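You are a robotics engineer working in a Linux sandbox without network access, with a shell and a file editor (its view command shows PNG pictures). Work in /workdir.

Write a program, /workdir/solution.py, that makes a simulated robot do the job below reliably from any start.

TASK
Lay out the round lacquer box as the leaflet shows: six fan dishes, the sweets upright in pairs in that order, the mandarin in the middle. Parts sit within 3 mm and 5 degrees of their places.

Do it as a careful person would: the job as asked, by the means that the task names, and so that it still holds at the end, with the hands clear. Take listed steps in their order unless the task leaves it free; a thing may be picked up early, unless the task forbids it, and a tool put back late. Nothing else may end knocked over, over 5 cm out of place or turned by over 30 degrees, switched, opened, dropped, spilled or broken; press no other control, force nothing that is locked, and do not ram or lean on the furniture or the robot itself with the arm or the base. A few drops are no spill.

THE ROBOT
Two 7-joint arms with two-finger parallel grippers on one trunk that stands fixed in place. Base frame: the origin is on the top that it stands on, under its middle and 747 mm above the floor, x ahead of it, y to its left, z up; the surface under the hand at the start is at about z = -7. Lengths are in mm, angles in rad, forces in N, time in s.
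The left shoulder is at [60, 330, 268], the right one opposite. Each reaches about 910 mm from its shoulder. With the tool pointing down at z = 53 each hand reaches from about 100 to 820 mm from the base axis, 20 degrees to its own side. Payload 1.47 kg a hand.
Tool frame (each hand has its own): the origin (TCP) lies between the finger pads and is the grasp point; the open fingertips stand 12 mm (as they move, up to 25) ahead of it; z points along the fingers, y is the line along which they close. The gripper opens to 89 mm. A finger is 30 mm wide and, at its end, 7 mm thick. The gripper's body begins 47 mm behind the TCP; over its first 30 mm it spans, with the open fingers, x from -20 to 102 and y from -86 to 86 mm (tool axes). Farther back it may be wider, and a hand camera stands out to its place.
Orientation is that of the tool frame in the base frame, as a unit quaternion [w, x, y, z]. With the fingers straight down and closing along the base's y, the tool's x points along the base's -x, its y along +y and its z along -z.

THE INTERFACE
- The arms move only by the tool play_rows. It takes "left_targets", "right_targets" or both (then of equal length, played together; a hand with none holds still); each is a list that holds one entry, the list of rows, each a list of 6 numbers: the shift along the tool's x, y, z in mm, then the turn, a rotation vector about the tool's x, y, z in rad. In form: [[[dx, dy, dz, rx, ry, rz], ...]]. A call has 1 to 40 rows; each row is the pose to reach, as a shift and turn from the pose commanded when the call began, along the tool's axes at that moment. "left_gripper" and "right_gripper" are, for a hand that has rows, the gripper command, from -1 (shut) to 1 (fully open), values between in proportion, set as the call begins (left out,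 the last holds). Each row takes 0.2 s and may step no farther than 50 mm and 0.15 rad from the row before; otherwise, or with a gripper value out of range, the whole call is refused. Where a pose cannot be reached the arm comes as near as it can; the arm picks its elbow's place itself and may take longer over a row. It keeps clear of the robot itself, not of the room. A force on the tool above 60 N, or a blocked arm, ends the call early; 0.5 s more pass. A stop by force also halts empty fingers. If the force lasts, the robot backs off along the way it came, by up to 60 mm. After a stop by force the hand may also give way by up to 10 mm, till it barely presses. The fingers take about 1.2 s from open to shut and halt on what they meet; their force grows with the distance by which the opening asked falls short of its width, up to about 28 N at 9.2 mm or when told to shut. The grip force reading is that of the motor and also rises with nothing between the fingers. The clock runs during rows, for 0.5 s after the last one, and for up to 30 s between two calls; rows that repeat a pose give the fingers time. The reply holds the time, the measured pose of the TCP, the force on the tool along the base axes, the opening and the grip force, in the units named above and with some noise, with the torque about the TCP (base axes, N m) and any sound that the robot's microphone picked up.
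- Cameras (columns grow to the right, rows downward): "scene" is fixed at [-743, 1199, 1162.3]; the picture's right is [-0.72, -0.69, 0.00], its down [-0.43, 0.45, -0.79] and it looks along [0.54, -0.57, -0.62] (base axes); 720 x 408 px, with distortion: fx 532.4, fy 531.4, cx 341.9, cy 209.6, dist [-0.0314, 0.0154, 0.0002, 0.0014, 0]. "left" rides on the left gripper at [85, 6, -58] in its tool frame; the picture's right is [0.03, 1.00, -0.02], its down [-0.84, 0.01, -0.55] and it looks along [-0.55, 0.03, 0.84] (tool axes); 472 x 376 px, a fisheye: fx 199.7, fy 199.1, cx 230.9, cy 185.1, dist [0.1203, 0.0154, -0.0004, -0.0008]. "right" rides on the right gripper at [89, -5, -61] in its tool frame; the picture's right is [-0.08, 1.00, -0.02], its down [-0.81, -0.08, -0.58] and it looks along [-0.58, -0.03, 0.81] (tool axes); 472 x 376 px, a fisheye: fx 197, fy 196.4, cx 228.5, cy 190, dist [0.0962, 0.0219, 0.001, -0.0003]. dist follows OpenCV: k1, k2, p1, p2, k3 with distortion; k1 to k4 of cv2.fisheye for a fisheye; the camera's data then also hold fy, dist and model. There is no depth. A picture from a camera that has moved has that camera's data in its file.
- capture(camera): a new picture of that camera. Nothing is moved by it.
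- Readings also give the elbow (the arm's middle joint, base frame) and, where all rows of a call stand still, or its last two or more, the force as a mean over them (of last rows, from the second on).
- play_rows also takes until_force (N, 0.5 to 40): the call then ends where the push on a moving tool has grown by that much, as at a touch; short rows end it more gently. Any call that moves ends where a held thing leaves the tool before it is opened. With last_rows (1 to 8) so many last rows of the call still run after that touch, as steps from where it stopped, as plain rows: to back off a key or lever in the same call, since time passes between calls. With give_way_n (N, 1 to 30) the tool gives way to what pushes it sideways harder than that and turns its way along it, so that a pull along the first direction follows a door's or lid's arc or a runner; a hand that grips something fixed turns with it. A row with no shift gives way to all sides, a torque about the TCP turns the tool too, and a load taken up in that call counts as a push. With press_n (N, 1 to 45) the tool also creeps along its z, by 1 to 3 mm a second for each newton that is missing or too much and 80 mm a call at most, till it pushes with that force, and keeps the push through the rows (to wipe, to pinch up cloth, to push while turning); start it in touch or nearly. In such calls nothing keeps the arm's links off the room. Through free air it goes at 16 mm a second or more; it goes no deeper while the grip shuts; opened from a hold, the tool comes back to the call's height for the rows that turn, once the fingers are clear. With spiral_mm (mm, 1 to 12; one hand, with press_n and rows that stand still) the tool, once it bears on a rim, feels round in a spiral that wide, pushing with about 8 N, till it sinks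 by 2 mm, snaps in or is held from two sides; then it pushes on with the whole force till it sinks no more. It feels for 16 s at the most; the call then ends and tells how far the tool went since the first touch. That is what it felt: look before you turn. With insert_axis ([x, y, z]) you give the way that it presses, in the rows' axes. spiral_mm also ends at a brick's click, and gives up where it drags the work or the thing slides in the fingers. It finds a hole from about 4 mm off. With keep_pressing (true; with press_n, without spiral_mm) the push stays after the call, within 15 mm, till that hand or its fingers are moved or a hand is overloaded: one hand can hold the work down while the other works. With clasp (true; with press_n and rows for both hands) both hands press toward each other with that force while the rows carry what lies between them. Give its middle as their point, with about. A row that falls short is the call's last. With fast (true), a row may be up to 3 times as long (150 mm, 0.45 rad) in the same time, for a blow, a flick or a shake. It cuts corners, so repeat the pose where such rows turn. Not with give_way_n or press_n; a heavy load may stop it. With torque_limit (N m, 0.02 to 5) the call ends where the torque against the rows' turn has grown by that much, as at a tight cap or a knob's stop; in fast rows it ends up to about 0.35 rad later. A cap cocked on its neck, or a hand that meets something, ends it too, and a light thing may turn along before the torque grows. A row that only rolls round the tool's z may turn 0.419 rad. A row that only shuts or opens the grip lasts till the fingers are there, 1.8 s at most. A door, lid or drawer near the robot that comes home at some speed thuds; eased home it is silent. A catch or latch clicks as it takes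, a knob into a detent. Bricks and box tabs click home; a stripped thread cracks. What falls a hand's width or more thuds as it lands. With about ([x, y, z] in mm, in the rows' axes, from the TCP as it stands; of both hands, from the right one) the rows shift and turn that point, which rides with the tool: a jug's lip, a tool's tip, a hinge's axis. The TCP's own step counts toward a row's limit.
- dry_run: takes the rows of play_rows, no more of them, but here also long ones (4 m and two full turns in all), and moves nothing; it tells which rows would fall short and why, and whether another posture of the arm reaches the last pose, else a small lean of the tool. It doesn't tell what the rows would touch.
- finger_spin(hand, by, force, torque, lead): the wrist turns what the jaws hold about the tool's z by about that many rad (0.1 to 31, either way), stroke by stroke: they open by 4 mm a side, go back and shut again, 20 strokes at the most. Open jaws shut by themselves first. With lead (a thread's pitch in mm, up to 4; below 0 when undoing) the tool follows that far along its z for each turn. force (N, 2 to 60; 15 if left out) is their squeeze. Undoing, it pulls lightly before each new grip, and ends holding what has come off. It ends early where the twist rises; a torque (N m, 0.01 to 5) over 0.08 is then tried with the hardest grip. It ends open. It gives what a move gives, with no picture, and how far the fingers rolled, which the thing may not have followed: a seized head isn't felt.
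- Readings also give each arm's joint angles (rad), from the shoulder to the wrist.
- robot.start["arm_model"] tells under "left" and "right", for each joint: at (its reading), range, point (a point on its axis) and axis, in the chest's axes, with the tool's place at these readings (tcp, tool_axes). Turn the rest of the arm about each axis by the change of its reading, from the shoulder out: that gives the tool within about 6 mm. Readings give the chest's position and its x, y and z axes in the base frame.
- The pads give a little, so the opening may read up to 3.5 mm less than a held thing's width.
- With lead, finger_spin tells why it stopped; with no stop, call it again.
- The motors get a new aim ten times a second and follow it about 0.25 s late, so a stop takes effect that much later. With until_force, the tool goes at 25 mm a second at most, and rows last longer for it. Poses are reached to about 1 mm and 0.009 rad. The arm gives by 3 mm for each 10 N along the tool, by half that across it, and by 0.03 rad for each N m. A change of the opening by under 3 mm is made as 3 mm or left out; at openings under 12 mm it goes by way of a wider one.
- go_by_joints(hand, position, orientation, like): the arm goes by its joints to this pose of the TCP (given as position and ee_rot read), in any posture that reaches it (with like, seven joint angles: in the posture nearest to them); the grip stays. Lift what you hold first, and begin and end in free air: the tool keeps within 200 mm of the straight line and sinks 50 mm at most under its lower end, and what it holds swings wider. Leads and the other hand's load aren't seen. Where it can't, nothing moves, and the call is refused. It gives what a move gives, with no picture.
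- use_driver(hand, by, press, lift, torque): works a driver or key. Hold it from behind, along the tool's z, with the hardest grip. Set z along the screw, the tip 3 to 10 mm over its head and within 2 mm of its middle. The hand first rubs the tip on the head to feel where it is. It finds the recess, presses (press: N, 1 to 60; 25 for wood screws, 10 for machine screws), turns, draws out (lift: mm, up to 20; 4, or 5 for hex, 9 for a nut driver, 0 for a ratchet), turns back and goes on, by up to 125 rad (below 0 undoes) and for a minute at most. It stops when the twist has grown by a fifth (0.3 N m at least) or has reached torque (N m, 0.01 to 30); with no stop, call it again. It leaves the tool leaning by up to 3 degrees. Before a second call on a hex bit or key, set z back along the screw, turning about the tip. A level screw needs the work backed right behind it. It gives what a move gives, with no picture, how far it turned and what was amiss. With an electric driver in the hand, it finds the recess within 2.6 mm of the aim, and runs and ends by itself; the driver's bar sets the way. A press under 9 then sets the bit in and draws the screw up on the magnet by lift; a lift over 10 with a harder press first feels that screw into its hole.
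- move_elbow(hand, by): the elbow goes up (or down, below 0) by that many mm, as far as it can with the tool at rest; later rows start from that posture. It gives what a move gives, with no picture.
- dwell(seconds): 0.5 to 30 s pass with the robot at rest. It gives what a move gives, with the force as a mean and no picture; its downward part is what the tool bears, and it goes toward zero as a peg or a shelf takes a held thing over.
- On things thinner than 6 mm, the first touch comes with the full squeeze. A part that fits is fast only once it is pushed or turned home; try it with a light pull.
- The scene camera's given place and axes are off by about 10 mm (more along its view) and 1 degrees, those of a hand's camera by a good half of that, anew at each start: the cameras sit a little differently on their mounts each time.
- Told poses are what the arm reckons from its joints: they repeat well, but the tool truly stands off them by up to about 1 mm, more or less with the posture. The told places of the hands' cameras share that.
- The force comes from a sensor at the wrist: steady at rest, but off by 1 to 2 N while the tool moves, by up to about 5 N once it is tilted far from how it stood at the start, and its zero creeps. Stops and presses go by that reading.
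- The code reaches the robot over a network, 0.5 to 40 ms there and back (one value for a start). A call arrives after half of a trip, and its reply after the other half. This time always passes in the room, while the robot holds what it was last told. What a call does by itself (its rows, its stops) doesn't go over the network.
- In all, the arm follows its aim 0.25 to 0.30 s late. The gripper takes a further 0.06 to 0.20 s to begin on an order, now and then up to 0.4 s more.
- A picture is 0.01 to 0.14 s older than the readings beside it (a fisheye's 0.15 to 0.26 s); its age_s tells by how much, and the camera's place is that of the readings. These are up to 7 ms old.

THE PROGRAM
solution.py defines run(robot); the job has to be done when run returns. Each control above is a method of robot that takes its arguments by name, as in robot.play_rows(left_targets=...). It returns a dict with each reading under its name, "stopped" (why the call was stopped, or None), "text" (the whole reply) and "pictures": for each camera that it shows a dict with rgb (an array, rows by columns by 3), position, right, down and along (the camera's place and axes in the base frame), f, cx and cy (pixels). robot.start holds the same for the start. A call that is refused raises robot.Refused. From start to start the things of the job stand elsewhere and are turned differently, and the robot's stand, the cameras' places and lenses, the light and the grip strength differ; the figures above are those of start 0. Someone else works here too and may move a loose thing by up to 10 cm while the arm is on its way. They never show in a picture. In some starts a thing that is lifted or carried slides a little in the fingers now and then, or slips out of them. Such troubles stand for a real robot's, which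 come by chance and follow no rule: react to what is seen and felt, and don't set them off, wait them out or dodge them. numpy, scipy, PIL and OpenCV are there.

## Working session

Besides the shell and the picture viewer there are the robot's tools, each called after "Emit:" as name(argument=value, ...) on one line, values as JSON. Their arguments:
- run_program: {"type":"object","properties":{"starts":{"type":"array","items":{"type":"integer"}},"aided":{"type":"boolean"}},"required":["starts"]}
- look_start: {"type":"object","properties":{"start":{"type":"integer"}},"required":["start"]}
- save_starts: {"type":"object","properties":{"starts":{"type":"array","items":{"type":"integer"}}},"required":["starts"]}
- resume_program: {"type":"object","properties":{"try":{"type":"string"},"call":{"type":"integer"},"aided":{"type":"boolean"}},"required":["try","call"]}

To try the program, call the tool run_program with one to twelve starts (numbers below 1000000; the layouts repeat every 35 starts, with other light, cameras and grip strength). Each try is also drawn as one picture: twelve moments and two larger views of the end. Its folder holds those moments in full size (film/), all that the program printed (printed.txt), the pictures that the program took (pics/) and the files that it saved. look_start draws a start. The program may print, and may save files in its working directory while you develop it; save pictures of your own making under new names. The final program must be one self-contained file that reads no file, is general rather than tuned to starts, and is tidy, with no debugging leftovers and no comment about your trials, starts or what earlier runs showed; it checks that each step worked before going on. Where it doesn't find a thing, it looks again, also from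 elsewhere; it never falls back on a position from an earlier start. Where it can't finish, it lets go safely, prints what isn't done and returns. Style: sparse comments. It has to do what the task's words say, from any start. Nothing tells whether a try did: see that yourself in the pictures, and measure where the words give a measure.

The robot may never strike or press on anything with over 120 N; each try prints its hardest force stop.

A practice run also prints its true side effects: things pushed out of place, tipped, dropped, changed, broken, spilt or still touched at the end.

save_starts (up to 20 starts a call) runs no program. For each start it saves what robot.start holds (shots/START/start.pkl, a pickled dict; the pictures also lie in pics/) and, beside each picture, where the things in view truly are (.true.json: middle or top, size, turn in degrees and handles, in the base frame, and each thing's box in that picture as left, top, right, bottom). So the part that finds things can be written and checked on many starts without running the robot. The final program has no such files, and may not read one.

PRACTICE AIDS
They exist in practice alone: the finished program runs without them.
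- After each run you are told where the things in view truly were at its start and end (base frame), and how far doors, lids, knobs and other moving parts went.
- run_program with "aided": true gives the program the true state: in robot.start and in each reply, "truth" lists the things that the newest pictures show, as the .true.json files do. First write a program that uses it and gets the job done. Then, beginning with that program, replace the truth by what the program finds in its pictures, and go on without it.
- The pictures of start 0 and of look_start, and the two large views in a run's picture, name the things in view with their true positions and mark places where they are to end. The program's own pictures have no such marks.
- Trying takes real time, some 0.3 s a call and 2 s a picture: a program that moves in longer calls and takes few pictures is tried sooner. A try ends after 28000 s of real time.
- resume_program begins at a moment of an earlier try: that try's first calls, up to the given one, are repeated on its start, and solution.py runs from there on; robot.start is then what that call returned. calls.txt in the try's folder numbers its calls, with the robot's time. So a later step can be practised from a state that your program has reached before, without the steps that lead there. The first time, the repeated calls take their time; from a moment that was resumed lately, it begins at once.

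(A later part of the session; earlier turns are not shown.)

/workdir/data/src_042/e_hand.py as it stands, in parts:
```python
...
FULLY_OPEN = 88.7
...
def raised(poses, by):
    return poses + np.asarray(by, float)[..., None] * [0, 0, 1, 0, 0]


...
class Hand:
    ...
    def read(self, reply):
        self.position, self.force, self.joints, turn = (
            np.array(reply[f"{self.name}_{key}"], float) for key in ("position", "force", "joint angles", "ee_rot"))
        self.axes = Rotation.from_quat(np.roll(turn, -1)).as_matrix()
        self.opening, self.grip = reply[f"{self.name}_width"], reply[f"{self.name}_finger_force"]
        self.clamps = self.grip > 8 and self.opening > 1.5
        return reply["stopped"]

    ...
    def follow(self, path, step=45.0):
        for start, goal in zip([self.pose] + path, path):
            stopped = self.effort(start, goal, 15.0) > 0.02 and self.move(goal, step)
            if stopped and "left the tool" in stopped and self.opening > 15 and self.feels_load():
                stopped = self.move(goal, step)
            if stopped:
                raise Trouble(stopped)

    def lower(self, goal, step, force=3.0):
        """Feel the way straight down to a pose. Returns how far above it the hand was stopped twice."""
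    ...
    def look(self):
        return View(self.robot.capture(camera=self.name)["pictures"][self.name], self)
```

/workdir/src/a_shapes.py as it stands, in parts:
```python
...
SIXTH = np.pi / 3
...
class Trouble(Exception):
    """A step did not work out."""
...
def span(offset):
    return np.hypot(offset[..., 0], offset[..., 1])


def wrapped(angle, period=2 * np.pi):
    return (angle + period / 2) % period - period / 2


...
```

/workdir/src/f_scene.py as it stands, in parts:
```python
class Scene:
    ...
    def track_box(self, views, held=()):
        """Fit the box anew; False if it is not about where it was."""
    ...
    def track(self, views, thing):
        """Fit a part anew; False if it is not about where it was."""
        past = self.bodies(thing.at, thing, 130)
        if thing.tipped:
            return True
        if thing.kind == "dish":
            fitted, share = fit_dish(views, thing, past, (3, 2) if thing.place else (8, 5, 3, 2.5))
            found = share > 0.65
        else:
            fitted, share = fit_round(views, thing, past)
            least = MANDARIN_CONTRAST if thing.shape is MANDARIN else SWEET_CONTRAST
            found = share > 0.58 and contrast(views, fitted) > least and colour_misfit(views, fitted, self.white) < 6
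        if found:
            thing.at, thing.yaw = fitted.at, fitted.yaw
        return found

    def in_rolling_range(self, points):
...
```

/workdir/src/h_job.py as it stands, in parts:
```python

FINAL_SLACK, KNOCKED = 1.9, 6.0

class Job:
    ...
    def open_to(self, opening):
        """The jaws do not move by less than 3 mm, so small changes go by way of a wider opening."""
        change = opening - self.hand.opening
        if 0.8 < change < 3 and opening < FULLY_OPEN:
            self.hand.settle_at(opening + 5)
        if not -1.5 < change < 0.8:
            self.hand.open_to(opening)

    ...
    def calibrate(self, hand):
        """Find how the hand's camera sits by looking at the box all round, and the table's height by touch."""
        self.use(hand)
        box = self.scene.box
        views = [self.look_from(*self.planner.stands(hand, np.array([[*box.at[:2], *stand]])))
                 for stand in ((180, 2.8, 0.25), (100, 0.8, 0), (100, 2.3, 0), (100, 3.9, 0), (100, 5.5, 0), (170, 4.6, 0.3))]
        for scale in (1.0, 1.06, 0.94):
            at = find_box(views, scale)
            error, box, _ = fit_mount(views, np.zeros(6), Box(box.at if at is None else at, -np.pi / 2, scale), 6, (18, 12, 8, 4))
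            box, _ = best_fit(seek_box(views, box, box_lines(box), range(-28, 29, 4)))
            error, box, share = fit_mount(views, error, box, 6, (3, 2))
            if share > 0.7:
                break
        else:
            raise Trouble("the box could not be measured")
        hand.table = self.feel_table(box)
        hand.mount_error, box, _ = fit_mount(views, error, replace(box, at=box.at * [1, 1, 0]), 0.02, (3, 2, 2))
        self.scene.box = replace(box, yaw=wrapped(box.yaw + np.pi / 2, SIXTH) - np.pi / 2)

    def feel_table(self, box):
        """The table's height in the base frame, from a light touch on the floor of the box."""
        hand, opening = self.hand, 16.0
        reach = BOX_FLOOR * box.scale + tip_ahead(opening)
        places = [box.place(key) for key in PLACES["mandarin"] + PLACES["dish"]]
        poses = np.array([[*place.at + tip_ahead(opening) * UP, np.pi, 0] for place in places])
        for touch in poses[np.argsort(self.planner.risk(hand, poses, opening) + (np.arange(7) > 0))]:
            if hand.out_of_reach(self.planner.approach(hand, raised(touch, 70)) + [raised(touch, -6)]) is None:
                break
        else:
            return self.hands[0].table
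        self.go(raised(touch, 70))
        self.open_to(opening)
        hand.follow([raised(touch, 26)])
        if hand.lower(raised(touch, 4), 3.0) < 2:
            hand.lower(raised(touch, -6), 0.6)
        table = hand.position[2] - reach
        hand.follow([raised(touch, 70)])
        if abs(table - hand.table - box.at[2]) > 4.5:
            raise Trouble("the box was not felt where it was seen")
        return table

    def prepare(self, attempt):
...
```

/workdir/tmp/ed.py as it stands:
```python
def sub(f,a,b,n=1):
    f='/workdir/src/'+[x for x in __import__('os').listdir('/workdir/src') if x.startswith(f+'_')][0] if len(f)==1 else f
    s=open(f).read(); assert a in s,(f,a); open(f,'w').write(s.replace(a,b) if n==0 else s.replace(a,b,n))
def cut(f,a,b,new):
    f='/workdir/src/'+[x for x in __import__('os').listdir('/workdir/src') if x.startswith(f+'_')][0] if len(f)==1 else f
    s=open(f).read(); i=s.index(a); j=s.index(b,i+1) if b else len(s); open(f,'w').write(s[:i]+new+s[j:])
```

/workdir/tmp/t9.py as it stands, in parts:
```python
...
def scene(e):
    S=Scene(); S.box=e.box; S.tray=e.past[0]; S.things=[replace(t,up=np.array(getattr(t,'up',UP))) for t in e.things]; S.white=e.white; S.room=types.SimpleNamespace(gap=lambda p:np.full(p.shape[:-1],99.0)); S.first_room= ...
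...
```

```bash
cd /workdir && cat src/e_hand.py && grep -n "class Thing" -A60 src/a_shapes.py && grep -n "def fit_mount" -A45 src/c_fit.py && cat dev/rec.py && cat mk
```

```text
SHOULDER = np.array([60.0, 330.0, 268.0])
FULLY_OPEN = 88.7
HIGH = 330.0


def tool_axes(yaw, tilt):
    yaw, tilt = np.broadcast_arrays(yaw, tilt)
    out, c, s = unit(yaw), np.cos(tilt)[..., None], np.sin(tilt)[..., None]
    return np.stack([s * UP - c * out, np.cross(UP, out), -s * out - c * UP], -1)


def raised(poses, by):
    return poses + np.asarray(by, float)[..., None] * [0, 0, 1, 0, 0]


def at_height(poses, height):
    return raised(poses, height - poses[..., 2])


class Hand:
    """One arm. Rows count from the pose last commanded, so that pose is tracked as `aim`."""

    def __init__(self, robot, name):
        self.robot, self.name = robot, name
        self.side = 1 if name == "left" else -1
        self.base = SHOULDER * [1, self.side, 0]
        self.table, self.wood, self.mount_error = -5.0, np.zeros(2), np.zeros(6)
        self.stalled = False
        self.read(robot.start)
        self.aim, self.aim_axes = self.position, self.axes
        position, axes = camera_place(robot.start["pictures"][name])
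        self.mount = self.axes.T @ (position - self.position), self.axes.T @ axes
        self.rest = self.overhead(1.1, 400)

    def read(self, reply):
        self.position, self.force, self.joints, turn = (
            np.array(reply[f"{self.name}_{key}"], float) for key in ("position", "force", "joint angles", "ee_rot"))
        self.axes = Rotation.from_quat(np.roll(turn, -1)).as_matrix()
        self.opening, self.grip = reply[f"{self.name}_width"], reply[f"{self.name}_finger_force"]
        self.clamps = self.grip > 8 and self.opening > 1.5
        return reply["stopped"]

    @property
    def pose(self):
        wrist = np.pi + self.side * self.joints[6]
        roll = wrist + wrapped(bearing(self.aim_axes[:, 1]) - np.pi / 2 - bearing(self.aim - self.base) - wrist)
        return np.r_[self.aim - self.table * UP, roll, np.arctan2(self.aim_axes[2, 0], -self.aim_axes[2, 2])]

    @property
    def contorted(self):
        return self.stalled or abs(self.joints[2]) > 1.4 or abs(self.joints[4]) > 1.5 or self.joints[5] < 0

    def yaw(self, poses):
        return bearing(poses[..., :3] - self.base) + poses[..., 3]

    def frame(self, poses):
        return tool_axes(self.yaw(poses), poses[..., 4])

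    def carried(self, poses, points):
        """Where points of the tool frame are at each pose."""
        return poses[..., None, :3] + points @ np.swapaxes(self.frame(poses), -1, -2)

    def poses(self, places, yaws, tilt):
        rolls = (yaws - bearing(places - self.base)) % (2 * np.pi)
        return np.concatenate([places, np.stack(np.broadcast_arrays(rolls, tilt), -1)], -1)

    def to_polar(self, poses):
        offset = poses[..., :3] - self.base
        return np.concatenate([np.stack([span(offset), bearing(offset)], -1), poses[..., 2:]], -1)

    def from_polar(self, polar):
        return np.concatenate([(self.base + polar[..., :1] * unit(polar[..., 1]))[..., :2], polar[..., 2:]], -1)

    def overhead(self, outward, radius):
        return self.from_polar(np.array([radius, self.side * outward, HIGH, np.pi, 0.25]))

    def between(self, start, end, shares):
        """Poses on the way from start to end, which bends round the arm's base."""
        start, end = self.to_polar(start)[..., None, :], self.to_polar(end)[..., None, :]
        return self.from_polar(start + np.reshape(shares, (-1, 1)) * (end - start))

    def effort(self, start, end, step=45.0):
        """How many rows the way takes at full speed."""
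        start, end = self.to_polar(start), self.to_polar(end)
        out, round_, up, roll, tilt = np.moveaxis(end - start, -1, 0)
        length = np.sqrt(out ** 2 + (round_ * np.maximum(start[..., 0], end[..., 0])) ** 2 + up ** 2)
        return np.maximum(length / step, np.hypot(round_ + roll, tilt) / 0.13)

    def strain(self, poses):
        """A cost that grows as the arm folds up, stretches out, runs out of roll or straightens its wrist."""
        ahead = self.frame(poses)[..., 2]
        flange = poses[..., :3] - 247 * ahead - self.base - SHOULDER * UP
        out, up = span(flange) - 76, flange[..., 2]
        reach = np.hypot(out, up)
        forearm = np.arctan2(up, out) - np.arccos(np.minimum((reach ** 2 + 186 ** 2) / (702 * reach), 1)) - 0.22
        ahead = turned(ahead, -bearing(flange))
        bend = ahead[..., 0] * np.sin(forearm) - ahead[..., 2] * np.cos(forearm) + np.abs(ahead[..., 1]) / 2
        overruns = ((139 - out) / 20, (146 - reach) / 5, (reach - 600) / 20, (np.abs(poses[..., 3] - np.pi) - 2.85) / 0.07, (0.22 - bend) / 0.15)
        return sum(excess(overrun) ** 2 for overrun in overruns)

    def rows(self, poses):
        """Poses as rows, with turns that run on smoothly beyond half a circle."""
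        shifts = (poses[:, :3] + self.table * UP - self.aim) @ self.aim_axes
        turns = np.r_[np.zeros((1, 3)), Rotation.from_matrix(self.aim_axes.T @ self.frame(poses)).as_rotvec()]
        for before, turn in zip(turns, turns[1:]):
            turn += 2 * np.pi * normalised(turn) * round((before - turn) @ normalised(turn) / (2 * np.pi))
        return np.c_[shifts, turns[1:]]

    def targets(self, rows):
        return {f"{self.name}_targets": [rows.tolist()]}

    def out_of_reach(self, path):
        """The first pose on a path that the arm would not reach, or None."""
        legs = [(a, b, self.effort(a, b)) for a, b in zip([self.pose] + path, path) if self.effort(a, b) > 0.01]
        stride = max(3.0, sum(effort for _, _, effort in legs) / (40 - len(legs)))
        poses = [self.between(a, b, np.linspace(0, 1, int(effort / stride) + 2)[1:]) for a, b, effort in legs]
        poses = np.concatenate(poses or [[self.pose]])
        rows = self.rows(poses)
        within_a_turn = np.logical_and.accumulate(np.linalg.norm(rows[:, 3:], axis=1) < 5.4)
        short = re.search(r"fall short: row (\d+)", self.robot.dry_run(**self.targets(rows[within_a_turn]))["text"])
        return poses[int(short[1]) - 1] if short else None

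    def move(self, goal, step=45.0, **guard):
        """Ease over to a pose. Returns why the arm did not get there, or None."""
        effort = self.effort(self.pose, goal, step)
        if effort > 22:
            return self.move(self.between(self.pose, goal, 0.5)[0], step, **guard) or self.move(goal, step, **guard)
        rows = np.arange(int(effort) + 3) + 0.5
        speeds = np.minimum(2, np.minimum(rows, rows[::-1]))
        poses = self.between(self.pose, goal, np.r_[np.cumsum(speeds) / speeds.sum(), 1])
        reply = self.robot.play_rows(**self.targets(self.rows(poses)), **guard)
        stopped = self.read(reply)
        self.aim, self.aim_axes = goal[:3] + self.table * UP, self.frame(goal)
        miss, twist = self.position - self.aim, Rotation.from_matrix(self.aim_axes.T @ self.axes).as_rotvec()
        if not stopped and np.linalg.norm(np.r_[miss, 100 * twist]) > (2.5 if "out of reach" in reply["text"] else 12):
            stopped, self.stalled = "the arm fell short", True
        trust = 1.0 if stopped else 0.4 if step <= 15 else 0.15
        self.aim, self.aim_axes = self.aim + trust * miss, self.aim_axes @ Rotation.from_rotvec(trust * twist).as_matrix()
        return stopped

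    def follow(self, path, step=45.0):
        for start, goal in zip([self.pose] + path, path):
            stopped = self.effort(start, goal, 15.0) > 0.02 and self.move(goal, step)
            if stopped and "left the tool" in stopped and self.opening > 15 and self.feels_load():
                stopped = self.move(goal, step)
            if stopped:
                raise Trouble(stopped)

    def lower(self, goal, step, force=3.0):
        """Feel the way straight down to a pose. Returns how far above it the hand was stopped twice."""
        touch = np.inf
        while self.move(goal, step, until_force=force):
            self.aim, self.aim_axes = np.r_[goal[:2], self.position[2]], self.frame(goal)
            if touch - self.position[2] < 1:
                break
            touch = self.position[2]
        return self.position[2] - self.table - goal[2]

    def wait(self, **order):
        return self.read(self.robot.play_rows(**self.targets(np.zeros((2, 6))), **order))

    def open_to(self, opening):
        self.wait(**{f"{self.name}_gripper": float(np.clip(2 * opening / FULLY_OPEN - 1, -1, 1))})

    def settle_at(self, opening):
        """Set the jaws and wait till they are at rest: they bounce on soft things."""
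        self.open_to(opening)
        for _ in range(5):
            before = self.opening
            if not self.wait() and abs(self.opening - before) < 0.5:
                break

    def loads(self):
        """Several readings of the grip force, as a soft thing does not show in every one."""
        for _ in range(5):
            yield self.grip
            self.wait()

    def feels_load(self):
        return any(load >= 0.25 for load in self.loads())

    def pinch(self, opening):
        """Close on a soft thing bit by bit till it is felt, as a firm or fast grip dents it. Returns the opening asked."""
        for tight, enough in zip(opening - 0.45 * np.arange(5), (0.25, 0.2, 0.15, 0.15, 0.15)):
            self.open_to(tight + 3.8)
            self.settle_at(tight)
            if np.mean(list(self.loads())) > enough:
                break
        return tight

    def straighten(self):
        """Bring the elbow back over the line from the shoulder to the hand."""
        pose, self.stalled = self.to_polar(self.pose), False
        like = [-self.side * pose[1], -0.4, 0.0, 2.2, 0.0, 1.2, self.side * (pose[3] - np.pi)]
        turn = np.roll(Rotation.from_matrix(self.aim_axes).as_quat(), 1)
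        self.read(self.robot.go_by_joints(hand=self.name, position=self.aim.tolist(), orientation=turn.tolist(),
                                          like=np.array(like).tolist()))

    def look(self):
        return View(self.robot.capture(camera=self.name)["pictures"][self.name], self)
161:class Thing:
162-    """A part of the set. `at` is the middle of its foot; a dish's `yaw` points at its long wall.
163-
164-    One that has fallen may also be tipped about its `middle`, so that its axis is `up`.
165-    """
166-    kind: str
167-    at: np.ndarray
168-    scale: float
169-    yaw: float = 0.0
170-    place: tuple = None
171-    belief: float = 1.0
172-    corrections: int = 0
173-    up: np.ndarray = field(default_factory=UP.copy)
174-
175-    @property
176-    def extent(self):
177-        return 65.0 if self.kind == "dish" else self.shape.radius * self.scale
178-
179-    @property
180-    def shape(self):
181-        return MANDARIN if self.kind == "mandarin" else COOKIE if "cookie" in self.kind else BALL
182-
183-    @property
184-    def middle(self):
185-        return self.at + self.scale * (DISH_HEIGHT if self.kind == "dish" else self.shape.waist) * UP
186-
187-    @property
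188-    def tipped(self):
189-        return self.up[2] < 1
190-
191-    @property
192-    def lowest(self):
193-        return self.at[2] if self.kind == "dish" else self.middle[2] - self.scale * self.shape.reach(-self.up[2])
194-
195-    def tip(self, points):
196-        """Where points of the upright part are as it lies."""
197-        return self.middle + (points - self.middle) @ leaning(self.up).T
198-
199-    def distance(self, points):
200-        if self.tipped:
201-            points = self.middle + (points - self.middle) @ leaning(self.up)
202-        local = turned(points - self.at, -self.yaw) / self.scale
203-        z = local[..., 2]
204-        if self.kind == "dish":
205-            level = dish_distance(local)
206-            cavity = np.minimum(-level - DISH_WALL, z - DISH_FLOOR)
207-            gap = np.maximum(np.maximum(level, z - DISH_HEIGHT), cavity)
208-        else:
209-            shape = self.shape
210-            gap = np.hypot(excess(span(local) - shape.radius + shape.fillet),
211-                           excess(z - shape.height + shape.fillet)) - shape.fillet
212-        return self.scale * np.maximum(gap, -z)
213-
214-
215-@dataclass(eq=False)
216-class Box:
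217-    """`at` is the middle of its foot; `yaw` points at the place of the first dish."""
218-    at: np.ndarray
219-    yaw: float
220-    scale: float
221-    extent = 130.0
94:def fit_mount(views, error, box, height_spread, reaches):
95-    """Fit the error of the camera's mount together with the empty box, seen with the wrist rolled."""
96-    points, normals, tints = box_lines(box)
97-
98-    def outline(values, view):
99-        view.correct(values[:6])
100-        return posed_lines(points, normals, values[6:9], *values[9:])
101-
102-    start = np.r_[error, box.at, box.yaw, box.scale]
103-    spread = np.r_[[6.0] * 3, [0.01] * 3, 10, 10, height_spread, 0.1, 0.05]
104-    values, share = fit_outline(views, outline, line_tracer(tints), start, spread, reaches)
105-    for view in views:
106-        view.correct(values[:6])
107-    return values[:6], Box(values[6:9], *values[9:]), share
108-
109-
110-def fit_box(views, box, lines, past=(), reaches=(3, 2)):
111-    points, normals, tints = lines
112-
113-    def outline(values, view):
114-        return posed_lines(points, normals, values[:3], values[3], box.scale)
115-
116-    values, share = fit_outline(views, outline, line_tracer(tints), np.r_[box.at, box.yaw], [3, 3, 0.3, 0.02], reaches, past)
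117-    return Box(values[:3], values[3], box.scale), share
118-
119-
120-def seek_box(views, box, lines, turns, past=()):
121-    """Fits from a rough place and from several turns, as one wall is easily taken for the next."""
122-    at = fit_box(views, box, lines, past, (10, 6, 4))[0].at
123-    return [fit_box(views, Box(at, box.yaw + turn, box.scale), lines, past, (4, 3, 2)) for turn in np.radians(turns)]
124-
125-
126-def best_fit(fits):
127-    return max(fits, key=lambda fit: fit[1])
128-
129-
130-def fit_dish(views, dish, past=(), reaches=(6, 3.5, 2.5), fallen=False):
131-    """The dish as fitted to the bright top of its walls. A fallen one may lie at any height and slant."""
132-    def posed(values):
133-        if fallen:
134-            return replace(dish, at=values[[0, 1, 3]], yaw=values[2], up=normalised(np.r_[values[4:], 1]))
135-        return replace(dish, at=np.r_[values[:2], dish.at[2]], yaw=values[2])
136-
137-    def outline(values, view):
138-        trial = posed(values)
139-        points, normals, tangents = posed_lines(RIM_POINTS, RIM_NORMALS, trial.at, trial.yaw, dish.scale)


# ---- development recorder (not part of the final program) ----
import pickle as _pickle, traceback as _tb, time as _time
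np.set_printoptions(precision=1, suppress=True, linewidth=200)
_NOTES = []
class _Rec:
    def __init__(s, robot):
        s._r = robot; s.start = robot.start; s.Refused = robot.Refused; s.log = [('start', {}, robot.start)]; s.pics = 0; s.real = 0
    def __getattr__(s, name):
        f = getattr(s._r, name)
        def call(**k):
            t = _time.time()
            try: r = f(**k)
            except s._r.Refused as e:
                s.log.append((name, k, {'refused': str(e)})); raise
            s.real += _time.time() - t
            s.pics += len(r.get('pictures', {})); s.log.append((name, k, r)); return r
        return call
def _note(*a): _NOTES.append(f'{len(_REC.log)-1}/p{_REC.pics} ' + ' '.join(f'{x:.2f}' if isinstance(x, float) else str(x) for x in a))
def _true(kind, at, hand, now=False):
    T = next((r['truth'] for n, k, r in _REC.log[::-1] if (now or n == 'capture') and r.get('truth')), [])
    T = [t for t in T if kind.split()[0] in t['name'] and 'centre' in t]
    if not T: return None
    t = min(T, key=lambda t: span(np.array(t['centre']) - at)); p = np.r_[t['centre'][:2], t['foot_top_z'][0] - hand.table]; y = np.radians(t['yaw'])
    if kind == 'dish': y += np.pi / 2; p = p + 2.85 * t['size'][0] / 106.4 * unit(y)
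    return p, y, t['tilt']
def _err(th, hand):
    kind = getattr(th, 'kind', 'lacquer'); t = _true(kind, th.at, hand)
    if t is None or kind != 'lacquer' and span(t[0] - th.at) > 25: return ''
    y = f' {np.degrees(wrapped(th.yaw - t[1], SIXTH if kind == "lacquer" else 2 * np.pi)):.1f}deg' if kind in ('dish', 'lacquer') else ''
    return f'E{th.at - t[0]}{y}' + (f' TILT{t[2]}' if t[2] else '')
def _wrap(owner, name, after):
    f = owner[name] if isinstance(owner, dict) else getattr(owner, name)
    def g(*a, **k):
        r = f(*a, **k); after(r, *a, **k); return r
    owner.__setitem__(name, g) if isinstance(owner, dict) else setattr(owner, name, g)
_S = {}
_wrap(globals(), 'fit_outline', lambda r, *a, **k: _S.update(share=float(r[1])))
_wrap(globals(), 'fit_dish', lambda r, *a, **k: _S.update(col='', fit=r[0]))
_wrap(globals(), 'fit_round', lambda r, *a, **k: _S.update(fit=replace(r[0])))
_wrap(globals(), 'colour_misfit', lambda r, *a, **k: _S.update(col=float(r)))
_wrap(globals(), 'fit_mount', lambda r, v, *a, **k: _note('mount', v[0].hand.name, r[0][:3], np.degrees(r[0][3:]), _err(r[1], v[0].hand), f's{r[1].scale:.4f}', float(r[2]), 'table', float(v[0].hand.table)))
_wrap(Scene, 'track', lambda r, s, v, t: _note(' track', t.kind[:5], bool(r), _S['share'], _S['col'], _S['con'], _err(t, v[0].hand)))
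_wrap(Scene, 'track_box', lambda r, s, v, *a: _note(' box', bool(r), _S['share'], _err(s.box, v[0].hand)))
_wrap(Scene, 'detect', lambda r, s, v, kinds, *a: _note('detect', kinds[0], a, 'unseen', ''.join(k[0] for k in s.unseen(PLACES)), [f'{t.kind[0]}{t.belief:.2f}{_err(t, v[0].hand) or t.at}' for t in s.things if t.place is None and t.kind in kinds]))
def _inh(r, s, m):
    h = m.hand; yaw = h.yaw(h.pose); x = m.grasp.held(m.thing, h.position - h.table * UP, yaw); tr = _true(m.thing.kind, x.at, h, True)
    _note(' held', tr and span(tr[0] - x.at) < 20 and (turned(tr[0] - x.at, -yaw), tr[2]))
_wrap(Job, 'carry', _inh)
_wrap(Hand, 'lower', lambda r, h, *a: _note(' lower', float(r), h.force, _REC.log[-1][2]['stopped'] and _REC.log[-1][2]['stopped'][:30]))
_wrap(Hand, 'move', lambda r, h, *a, **k: r and not k and _note(' STOP', r, h.force))
_wrap(Hand, 'out_of_reach', lambda r, h, p: r is not None and _note(' dry', r, _REC.log[-1][2]['text'][:150]))
_wrap(Hand, 'settle_at', lambda r, h, o: _note(' grip', float(o), h.opening, _REC.log[-1][2][h.name + '_finger_force']))
_wrap(Hand, 'pinch', lambda r, h, o: _note(' PINCH', float(o - r), [x[2][h.name + '_finger_force'] for x in _REC.log[-6:]]))
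_wrap(globals(), 'bare_side', lambda r, *a: _note(' bare', r[0], float(r[1])))
_wrap(Hand, 'straighten', lambda r, h: _note(' straighten', h.joints))
_wrap(Job, 'choose', lambda m, *a: _note(f'TURN {m.target.yaw - m.thing.yaw:.2f}' if m.is_push and m.thing.kind == 'dish' else 'PUSH' if m.is_push else 'ROLL' if m.rolled else 'PLAN', getattr(m.thing, 'kind', 'BOX')[:5], m.hand.name, float(m.cost), m.pick, getattr(m.target, 'place', ''), m.put, m.grasp.offset, float(m.opening)))
def _rel(s, t, at=None): g = s.scene.target(t.place); return turned((t.at if at is None else at) - g.at, -g.yaw)[:2]
_wrap(Job, 'measure', lambda r, s, t, *a: t.place is not None and _note(' MISS', t.kind[:5], t.place, bool(r), _rel(s, t), _err(t, s.hand)))
_wrap(globals(), 'contrast', lambda r, *a, **k: _S.update(con=float(r)))
_D = dict(hand=[], track=[], box=[], detect=[], views=[], guess=[], confirm=[])
def _d(t): return None if t is None else dict(vars(t), cls=type(t).__name__, at=t.at.copy())
def _before(owner, n, fn):
    f = getattr(owner, n)
    def g(*a, **k):
        e = fn(*a, **k); r = f(*a, **k); e and e(r); return r
    setattr(owner, n, g)
def _tr(s, V, t, *a):
    _S.update(col='', con='')
    e = dict(v=[v.k for v in V], was=_d(t), past=[_d(b) for b in s.bodies(t.at, t, 130)], true=_true(t.kind, t.at, V[0].hand), white=s.white, box=_d(s.box), id=id(t)); _D['track'].append(e)
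    return lambda r: e.update(now=_d(t), ok=r)
def _bx(s, V, held=()):
    e = dict(v=[v.k for v in V], was=_d(s.box), things=[_d(b) for b in s.parts(s.box.at)], held=[_d(h) for h in held], true=_true('lacquer', s.box.at, V[0].hand)); _D['box'].append(e)
    return lambda r: e.update(now=_d(s.box), ok=r)
_before(Scene, 'track', _tr); _before(Scene, 'track_box', _bx)
_before(Scene, 'detect', lambda s, V, kind, around, reach: _D['detect'].append(dict(v=[v.k for v in V], kind=kind, around=around, reach=reach, box=_d(s.box), things=[_d(t) for t in s.things], white=s.white, past=[_d(s.tray)])))
def _tt(kind, at):
    T = next((r['truth'] for n, k, r in _REC.log[::-1] if n == 'capture' and any(kind.split()[0] in t['name'] and 'centre' in t and span(np.array(t['centre']) - at) < 25 for t in r.get('truth') or []) and r is not None), []) if 0 else [t for n, k, r in _REC.log[-20:] if n == 'capture' for t in r.get('truth') or []]
    T = sorted((t for t in T if kind.split()[0] in t['name'] and 'centre' in t and span(np.array(t['centre']) - at) < 25), key=lambda t: span(np.array(t['centre']) - at))
    return T[0] if T else None
def _scn(s, V): return dict(v=[v.k for v in V], box=_d(s.box), things=[_d(t) for t in s.things], white=s.white, past=[_d(s.tray)])
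def _cf(s, V, g, eye):
    e = dict(_scn(s, V), was=_d(g), eye=eye, true=_tt(g.kind, g.at)); _D['confirm'].append(e); n = len(s.things)
    def done(r):
        t, sh = _S['lie']; T = e['true']; e['ok'] = len(s.things) > n; t = s.things[-1] if e['ok'] else t
        _note('CONFIRM', g.kind[:5], e['ok'], t.at, t.place, f'lean{np.degrees(np.arccos(t.up[2])):.0f} s{sh:.2f}', _S.get('col'), 'true', T and (T['tilt'], np.array(T['centre']) - t.middle - V[0].hand.table * UP))
    return done
_before(Scene, 'confirm', _cf)
_wrap(globals(), 'lie_of_round', lambda r, *a: _S.update(lie=r)); _wrap(globals(), 'lie_of_dish', lambda r, *a: _S.update(lie=r))
_before(Scene, 'guesses', lambda s, V, kind, around, reach: _D['guess'].append(dict(_scn(s, V), kind=kind, around=around, reach=reach)) or (lambda r: _note('GUESS', kind[:5], around, [f'{g.at}{g.belief:.2f}' for g in r[:4]])))
def _lk(r, h): r.k = len(_D['views']); _D['views'].append(dict(i=len(_REC.log) - 1, hand=h.name, opening=r.opening))
_wrap(Hand, 'look', _lk)
_JOB = []
_wrap(Job, '__init__', lambda r, s, robot: _JOB.insert(0, s))
def _score():
    J = _JOB[0]; S = J.scene; b = _true('lacquer', S.box.at, J.hand); out = []
    B = b and Box(b[0], S.box.yaw + wrapped(b[1] - S.box.yaw, SIXTH), S.box.scale)
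    for kind, keys in PLACES.items():
        out.append(kind[0])
        for key in keys:
            t = B and _true(kind, B.place(key).at, J.hand); e = t and span(t[0] - B.place(key).at)
            out.append((f'{J.miss(key):.1f}' if S.placed(key) else '-') + (f'/{e:.1f}' + (f'T{t[2]}' if t[2] else '') if t and e < 25 else ''))
    return ' '.join(out)
_print = print
def print(*a):
    _note('PRINT', *a); _S['n'] = _S.get('n', 0) + 1
    if _S['n'] < 7 or not a[0].startswith('Trying'): _print(a[0].replace('Trying again: ', '')[-700:])
_run = run
def run(robot):
    global _REC
    _REC = rec = _Rec(robot); t = _time.time(); _NOTES.clear(); _S.clear(); [v.clear() for v in _D.values()]
    try: _run(rec)
    except Exception:
        print(_tb.format_exc()[-900:])
    finally:
        try: _print(_score())
        except Exception: _print(_tb.format_exc()[-300:])
        _print(f'calls {len(rec.log)} pics {rec.pics} real {_time.time() - t:.0f} s, robot {rec.real:.0f} s')
        if type(robot).__name__ != 'Replay':
            for n, k, r in rec.log[1:]:
                for p in r.get('pictures', {}).values(): p['rgb'] = None
            _D['hands'] = {h.name: {k: getattr(h, k) for k in ('name', 'mount', 'mount_error', 'table', 'wood', 'base', 'side')} for h in _JOB[0].hands}
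            _pickle.dump(_D, open('data.pkl', 'wb'))
            _pickle.dump(rec.log, open('log.pkl', 'wb')); open('notes.txt', 'w').write('\n'.join(_NOTES) + '\n')
#!/bin/bash
cd /workdir; if [ "$1" = final ]; then cat src/*.py > solution.py; else cat src/*.py dev/rec.py $1 > solution.py; fi; python -c "import solution" && wc -l solution.py
```

```bash
cd /workdir && mkdir -p data/src_043 && cp src/*.py data/src_043/ && sed -n 1,60p src/a_shapes.py && cat tmp/ed.py && sed -n 1,40p src/b_view.py
```

```text
"""Lay out the lacquer box: six fan dishes, the sweets in pairs, the mandarin in the middle.

Lengths are in mm. Heights count from the table top, which each hand finds by touch.
A pose is (x, y, z, roll, tilt): roll is the tool's yaw against the line from the arm's base,
tilt leans the tool about the line on which the fingers close, camera side up.
"""
import re
from contextlib import suppress
from dataclasses import dataclass, field, replace
from functools import cached_property
from itertools import product

import cv2
import numpy as np
from scipy import ndimage, optimize
from scipy.spatial.transform import Rotation

# Sizes for a box of radius 120; they are all scaled by the box as measured.
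BOX_RADIUS, BOX_FLOOR, BOX_HEIGHT, DIVIDER_HEIGHT = 120.0, 8.0, 19.0, 16.0
RING_BEAD, RIM_BEAD, BEAD_HEIGHT = 47.7, 117.8, 19.7
DISH_INNER, DISH_OUTER, DISH_SIDE, DISH_WALL = 52.8, 111.5, 2.6, 3.8
DISH_MIDDLE, DISH_HEIGHT, DISH_FLOOR = 82.15, 22.3, 4.0
TRAY_FLOOR, TRAY_HEIGHT = 4.2, 13.0

# A finger is a flat plate with a rib on its back that begins a little above the tip.
PLATE_HALF, PLATE_THICK, RIB_HALF, RIB_THICK, RIB_START = 15.0, 7.2, 7.5, 13.8, 8.2

# From the leaflet: one pair to a dish, anticlockwise from the dish on the right.
SWEETS = ("sesame ball", "green tea ball", "cocoa cookie", "rose coconut ball", "almond cookie", "taro swirl puff")
PAIR_RADIUS, PAIR_ANGLE = 85.3, np.radians(13)
PLACES = {"dish": [(cell,) for cell in range(6)],
          **{kind: [(cell, -1), (cell, 1)] for cell, kind in enumerate(SWEETS)},
          "mandarin": [()]}

# Against white: log(red / green), log(blue / green), log(green), and how far each may stray.
COLOURS = {
    "sesame ball": ((0.20, -0.72, -0.25), (0.08, 0.22, 0.35)),
    "green tea ball": ((-0.25, -0.58, -0.27), (0.08, 0.22, 0.35)),
    "cocoa cookie": ((0.55, -0.68, -1.25), (0.11, 0.35, 0.40)),
    "rose coconut ball": ((0.41, 0.16, -0.39), (0.10, 0.11, 0.35)),
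    "almond cookie": ((0.05, -0.15, -0.03), (0.04, 0.06, 0.30)),
    "taro swirl puff": ((0.27, 0.56, -0.71), (0.09, 0.13, 0.35)),
    "mandarin": ((0.50, -1.10, -0.15), (0.13, 0.35, 0.40)),
}
LEAST_BLUE = -1.1

# The step in colour across an outline is at least this; it tells the mandarin from the leaflet's pictures.
SWEET_CONTRAST, MANDARIN_CONTRAST = 0.085, 0.25

# The brightness of a cookie's cracked top varies by more percent than this, that of its underside by less.
ROUGHNESS = {"cocoa cookie": 3.4, "almond cookie": 1.4}

SIXTH = np.pi / 3
UP = np.array([0.0, 0.0, 1.0])


class Trouble(Exception):
    """A step did not work out."""


def sub(f,a,b,n=1):
    f='/workdir/src/'+[x for x in __import__('os').listdir('/workdir/src') if x.startswith(f+'_')][0] if len(f)==1 else f
    s=open(f).read(); assert a in s,(f,a); open(f,'w').write(s.replace(a,b) if n==0 else s.replace(a,b,n))
def cut(f,a,b,new):
    f='/workdir/src/'+[x for x in __import__('os').listdir('/workdir/src') if x.startswith(f+'_')][0] if len(f)==1 else f
    s=open(f).read(); i=s.index(a); j=s.index(b,i+1) if b else len(s); open(f,'w').write(s[:i]+new+s[j:])
def camera_place(picture):
    u, _, v = np.linalg.svd(np.array([picture["right"], picture["down"], picture["along"]], float).T)
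    return np.array(picture["position"], float), u @ v


def chroma_of(rgb):
    """log(red / green), log(blue / green) and log(green) at each pixel."""
    level = np.log(cv2.GaussianBlur(rgb, (0, 0), 0.8) + 10)
    return np.dstack([level[..., 0] - level[..., 1], level[..., 2] - level[..., 1], level[..., 1]])


class View:
    """A picture from a hand's fisheye camera, with the camera's place corrected for its mount."""

    def __init__(self, picture, hand):
        self.hand, self.opening = hand, hand.opening
        self.rgb = picture["rgb"].astype(np.float32)
        self.focal = np.array([picture["f"], picture["fy"]])
        self.centre = np.array([picture["cx"], picture["cy"]])
        self.lens = np.r_[np.asarray(picture["dist"], float)[::-1], 1]
        self.told = camera_place(picture)
        self.correct(hand.mount_error)

    def correct(self, error):
        position, axes = self.told[0] - self.hand.table * UP, self.told[1]
        self.tool_axes = axes @ self.hand.mount[1].T
        self.tool = position - self.tool_axes @ self.hand.mount[0]
        self.position = position + axes @ error[:3]
        self.axes = axes @ Rotation.from_rotvec(error[3:]).as_matrix()
        self.__dict__.pop("unhidden", None)

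    def pixels(self, points):
        local = (points - self.position) @ self.axes
        across = span(local) + 1e-9
        angle = np.minimum(np.arctan2(across, local[..., 2]), 1.7)
        stretch = angle * np.polyval(self.lens, angle ** 2) / across
        return local[..., :2] * stretch[..., None] * self.focal + self.centre

    def sample(self, image, points):
        pixels = self.pixels(points).astype(np.float32)
```

```bash
cd /workdir && python - <<'E'
exec(open('tmp/ed.py').read())
sub('h',"""0.02, (3, 2, 2))
        self.scene.box = replace(box, yaw=wrapped(box.yaw + np.pi / 2, SIXTH) - np.pi / 2)
""","""0.02, (6, 3, 2, 2))
        self.scene.box = replace(box, yaw=wrapped(box.yaw + np.pi / 2, SIXTH) - np.pi / 2)
        self.open_to(FULLY_OPEN)
        if not self.scene.track_box([hand.look()]):
            raise Trouble("the box has been moved")
""")
cut('h',"""        hand.follow([raised(touch, 26)])""","""        return table
""","""        hand.follow([raised(touch, 30)])
        felt = hand.lower(raised(touch, 12), 3.0) < 2 and hand.lower(raised(touch, -14), 0.6) > 1.5
        table = hand.position[2] - reach
        hand.follow([raised(touch, 70)])
        if not felt:
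            raise Trouble("the box was not felt where it was seen")
""")
sub('h',"[raised(touch, -6)]) is None","[raised(touch, -10)]) is None")
sub('a',"    corrections: int = 0\n","    sightings: int = 0\n    corrections: int = 0\n")
sub('f','''        """Fit a part anew; False if it is not about where it was."""''','''        """Fit a part anew; False if it is not about where it was. Sightings of one that has stood still are averaged."""''')
sub('f',"""            thing.at, thing.yaw = fitted.at, fitted.yaw
        return found
""","""            thing.sightings = 1 + thing.sightings * (thing.place is not None and span(fitted.at - thing.at) < 2.5)
            weight = 1 / min(thing.sightings, 4)
            thing.at, thing.yaw = thing.at + weight * (fitted.at - thing.at), thing.yaw + weight * (fitted.yaw - thing.yaw)
        return found

    def unsettle(self):
        for thing in self.things:
            thing.sightings = 0
""")
sub('h',"""        self.open_to(opening)
        if self.hand.lower(pose, 2.0)""","""        self.open_to(opening)
        self.scene.unsettle()
        if self.hand.lower(pose, 2.0)""")
sub('h',"FINAL_SLACK, KNOCKED = 1.9, 6.0","FINAL_SLACK, KNOCKED = 1.6, 6.0")
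E
./mk && grep -n "def feel_table" -A24 src/h_job.py
```

```text
2357 solution.py
97:    def feel_table(self, box):
98-        """The table's height in the base frame, from a light touch on the floor of the box."""
99-        hand, opening = self.hand, 16.0
100-        reach = BOX_FLOOR * box.scale + tip_ahead(opening)
101-        places = [box.place(key) for key in PLACES["mandarin"] + PLACES["dish"]]
102-        poses = np.array([[*place.at + tip_ahead(opening) * UP, np.pi, 0] for place in places])
103-        for touch in poses[np.argsort(self.planner.risk(hand, poses, opening) + (np.arange(7) > 0))]:
104-            if hand.out_of_reach(self.planner.approach(hand, raised(touch, 70)) + [raised(touch, -10)]) is None:
105-                break
106-        else:
107-            return self.hands[0].table
108-        self.go(raised(touch, 70))
109-        self.open_to(opening)
110-        hand.follow([raised(touch, 30)])
111-        felt = hand.lower(raised(touch, 12), 3.0) < 2 and hand.lower(raised(touch, -14), 0.6) > 1.5
112-        table = hand.position[2] - reach
113-        hand.follow([raised(touch, 70)])
114-        if not felt:
115-            raise Trouble("the box was not felt where it was seen")
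116-        return table
117-
118-    def prepare(self, attempt):
119-        scene, views = self.scene, self.survey(0.07 * attempt)
120-        at = find_box(views)
121-        if at is None:
```

```bash
cd /workdir && diff -r data/src_043 src; ls runs | tail -3; ./mk
```

```text
diff -r data/src_043/a_shapes.py src/a_shapes.py
171a172
>     sightings: int = 0
diff -r data/src_043/f_scene.py src/f_scene.py
99c99
<         """Fit a part anew; False if it is not about where it was."""
---
>         """Fit a part anew; False if it is not about where it was. Sightings of one that has stood still are averaged."""
111c111,113
<             thing.at, thing.yaw = fitted.at, fitted.yaw
---
>             thing.sightings = 1 + thing.sightings * (thing.place is not None and span(fitted.at - thing.at) < 2.5)
>             weight = 1 / min(thing.sightings, 4)
>             thing.at, thing.yaw = thing.at + weight * (fitted.at - thing.at), thing.yaw + weight * (fitted.yaw - thing.yaw)
112a115,118
> 
>     def unsettle(self):
>         for thing in self.things:
>             thing.sightings = 0
diff -r data/src_043/h_job.py src/h_job.py
3c3
< FINAL_SLACK, KNOCKED = 1.9, 6.0
---
> FINAL_SLACK, KNOCKED = 1.6, 6.0
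91c91
<         hand.mount_error, box, _ = fit_mount(views, error, replace(box, at=box.at * [1, 1, 0]), 0.02, (3, 2, 2))
---
>         hand.mount_error, box, _ = fit_mount(views, error, replace(box, at=box.at * [1, 1, 0]), 0.02, (6, 3, 2, 2))
92a93,95
>         self.open_to(FULLY_OPEN)
>         if not self.scene.track_box([hand.look()]):
>             raise Trouble("the box has been moved")
101c104
<             if hand.out_of_reach(self.planner.approach(hand, raised(touch, 70)) + [raised(touch, -6)]) is None:
---
>             if hand.out_of_reach(self.planner.approach(hand, raised(touch, 70)) + [raised(touch, -10)]) is None:
107,109c110,111
<         hand.follow([raised(touch, 26)])
<         if hand.lower(raised(touch, 4), 3.0) < 2:
<             hand.lower(raised(touch, -6), 0.6)
---
>         hand.follow([raised(touch, 30)])
>         felt = hand.lower(raised(touch, 12), 3.0) < 2 and hand.lower(raised(touch, -14), 0.6) > 1.5
112c114
<         if abs(table - hand.table - box.at[2]) > 4.5:
---
>         if not felt:
251a254
>         self.scene.unsettle()
043_start135
043_start137
043_start138
2357 solution.py
```

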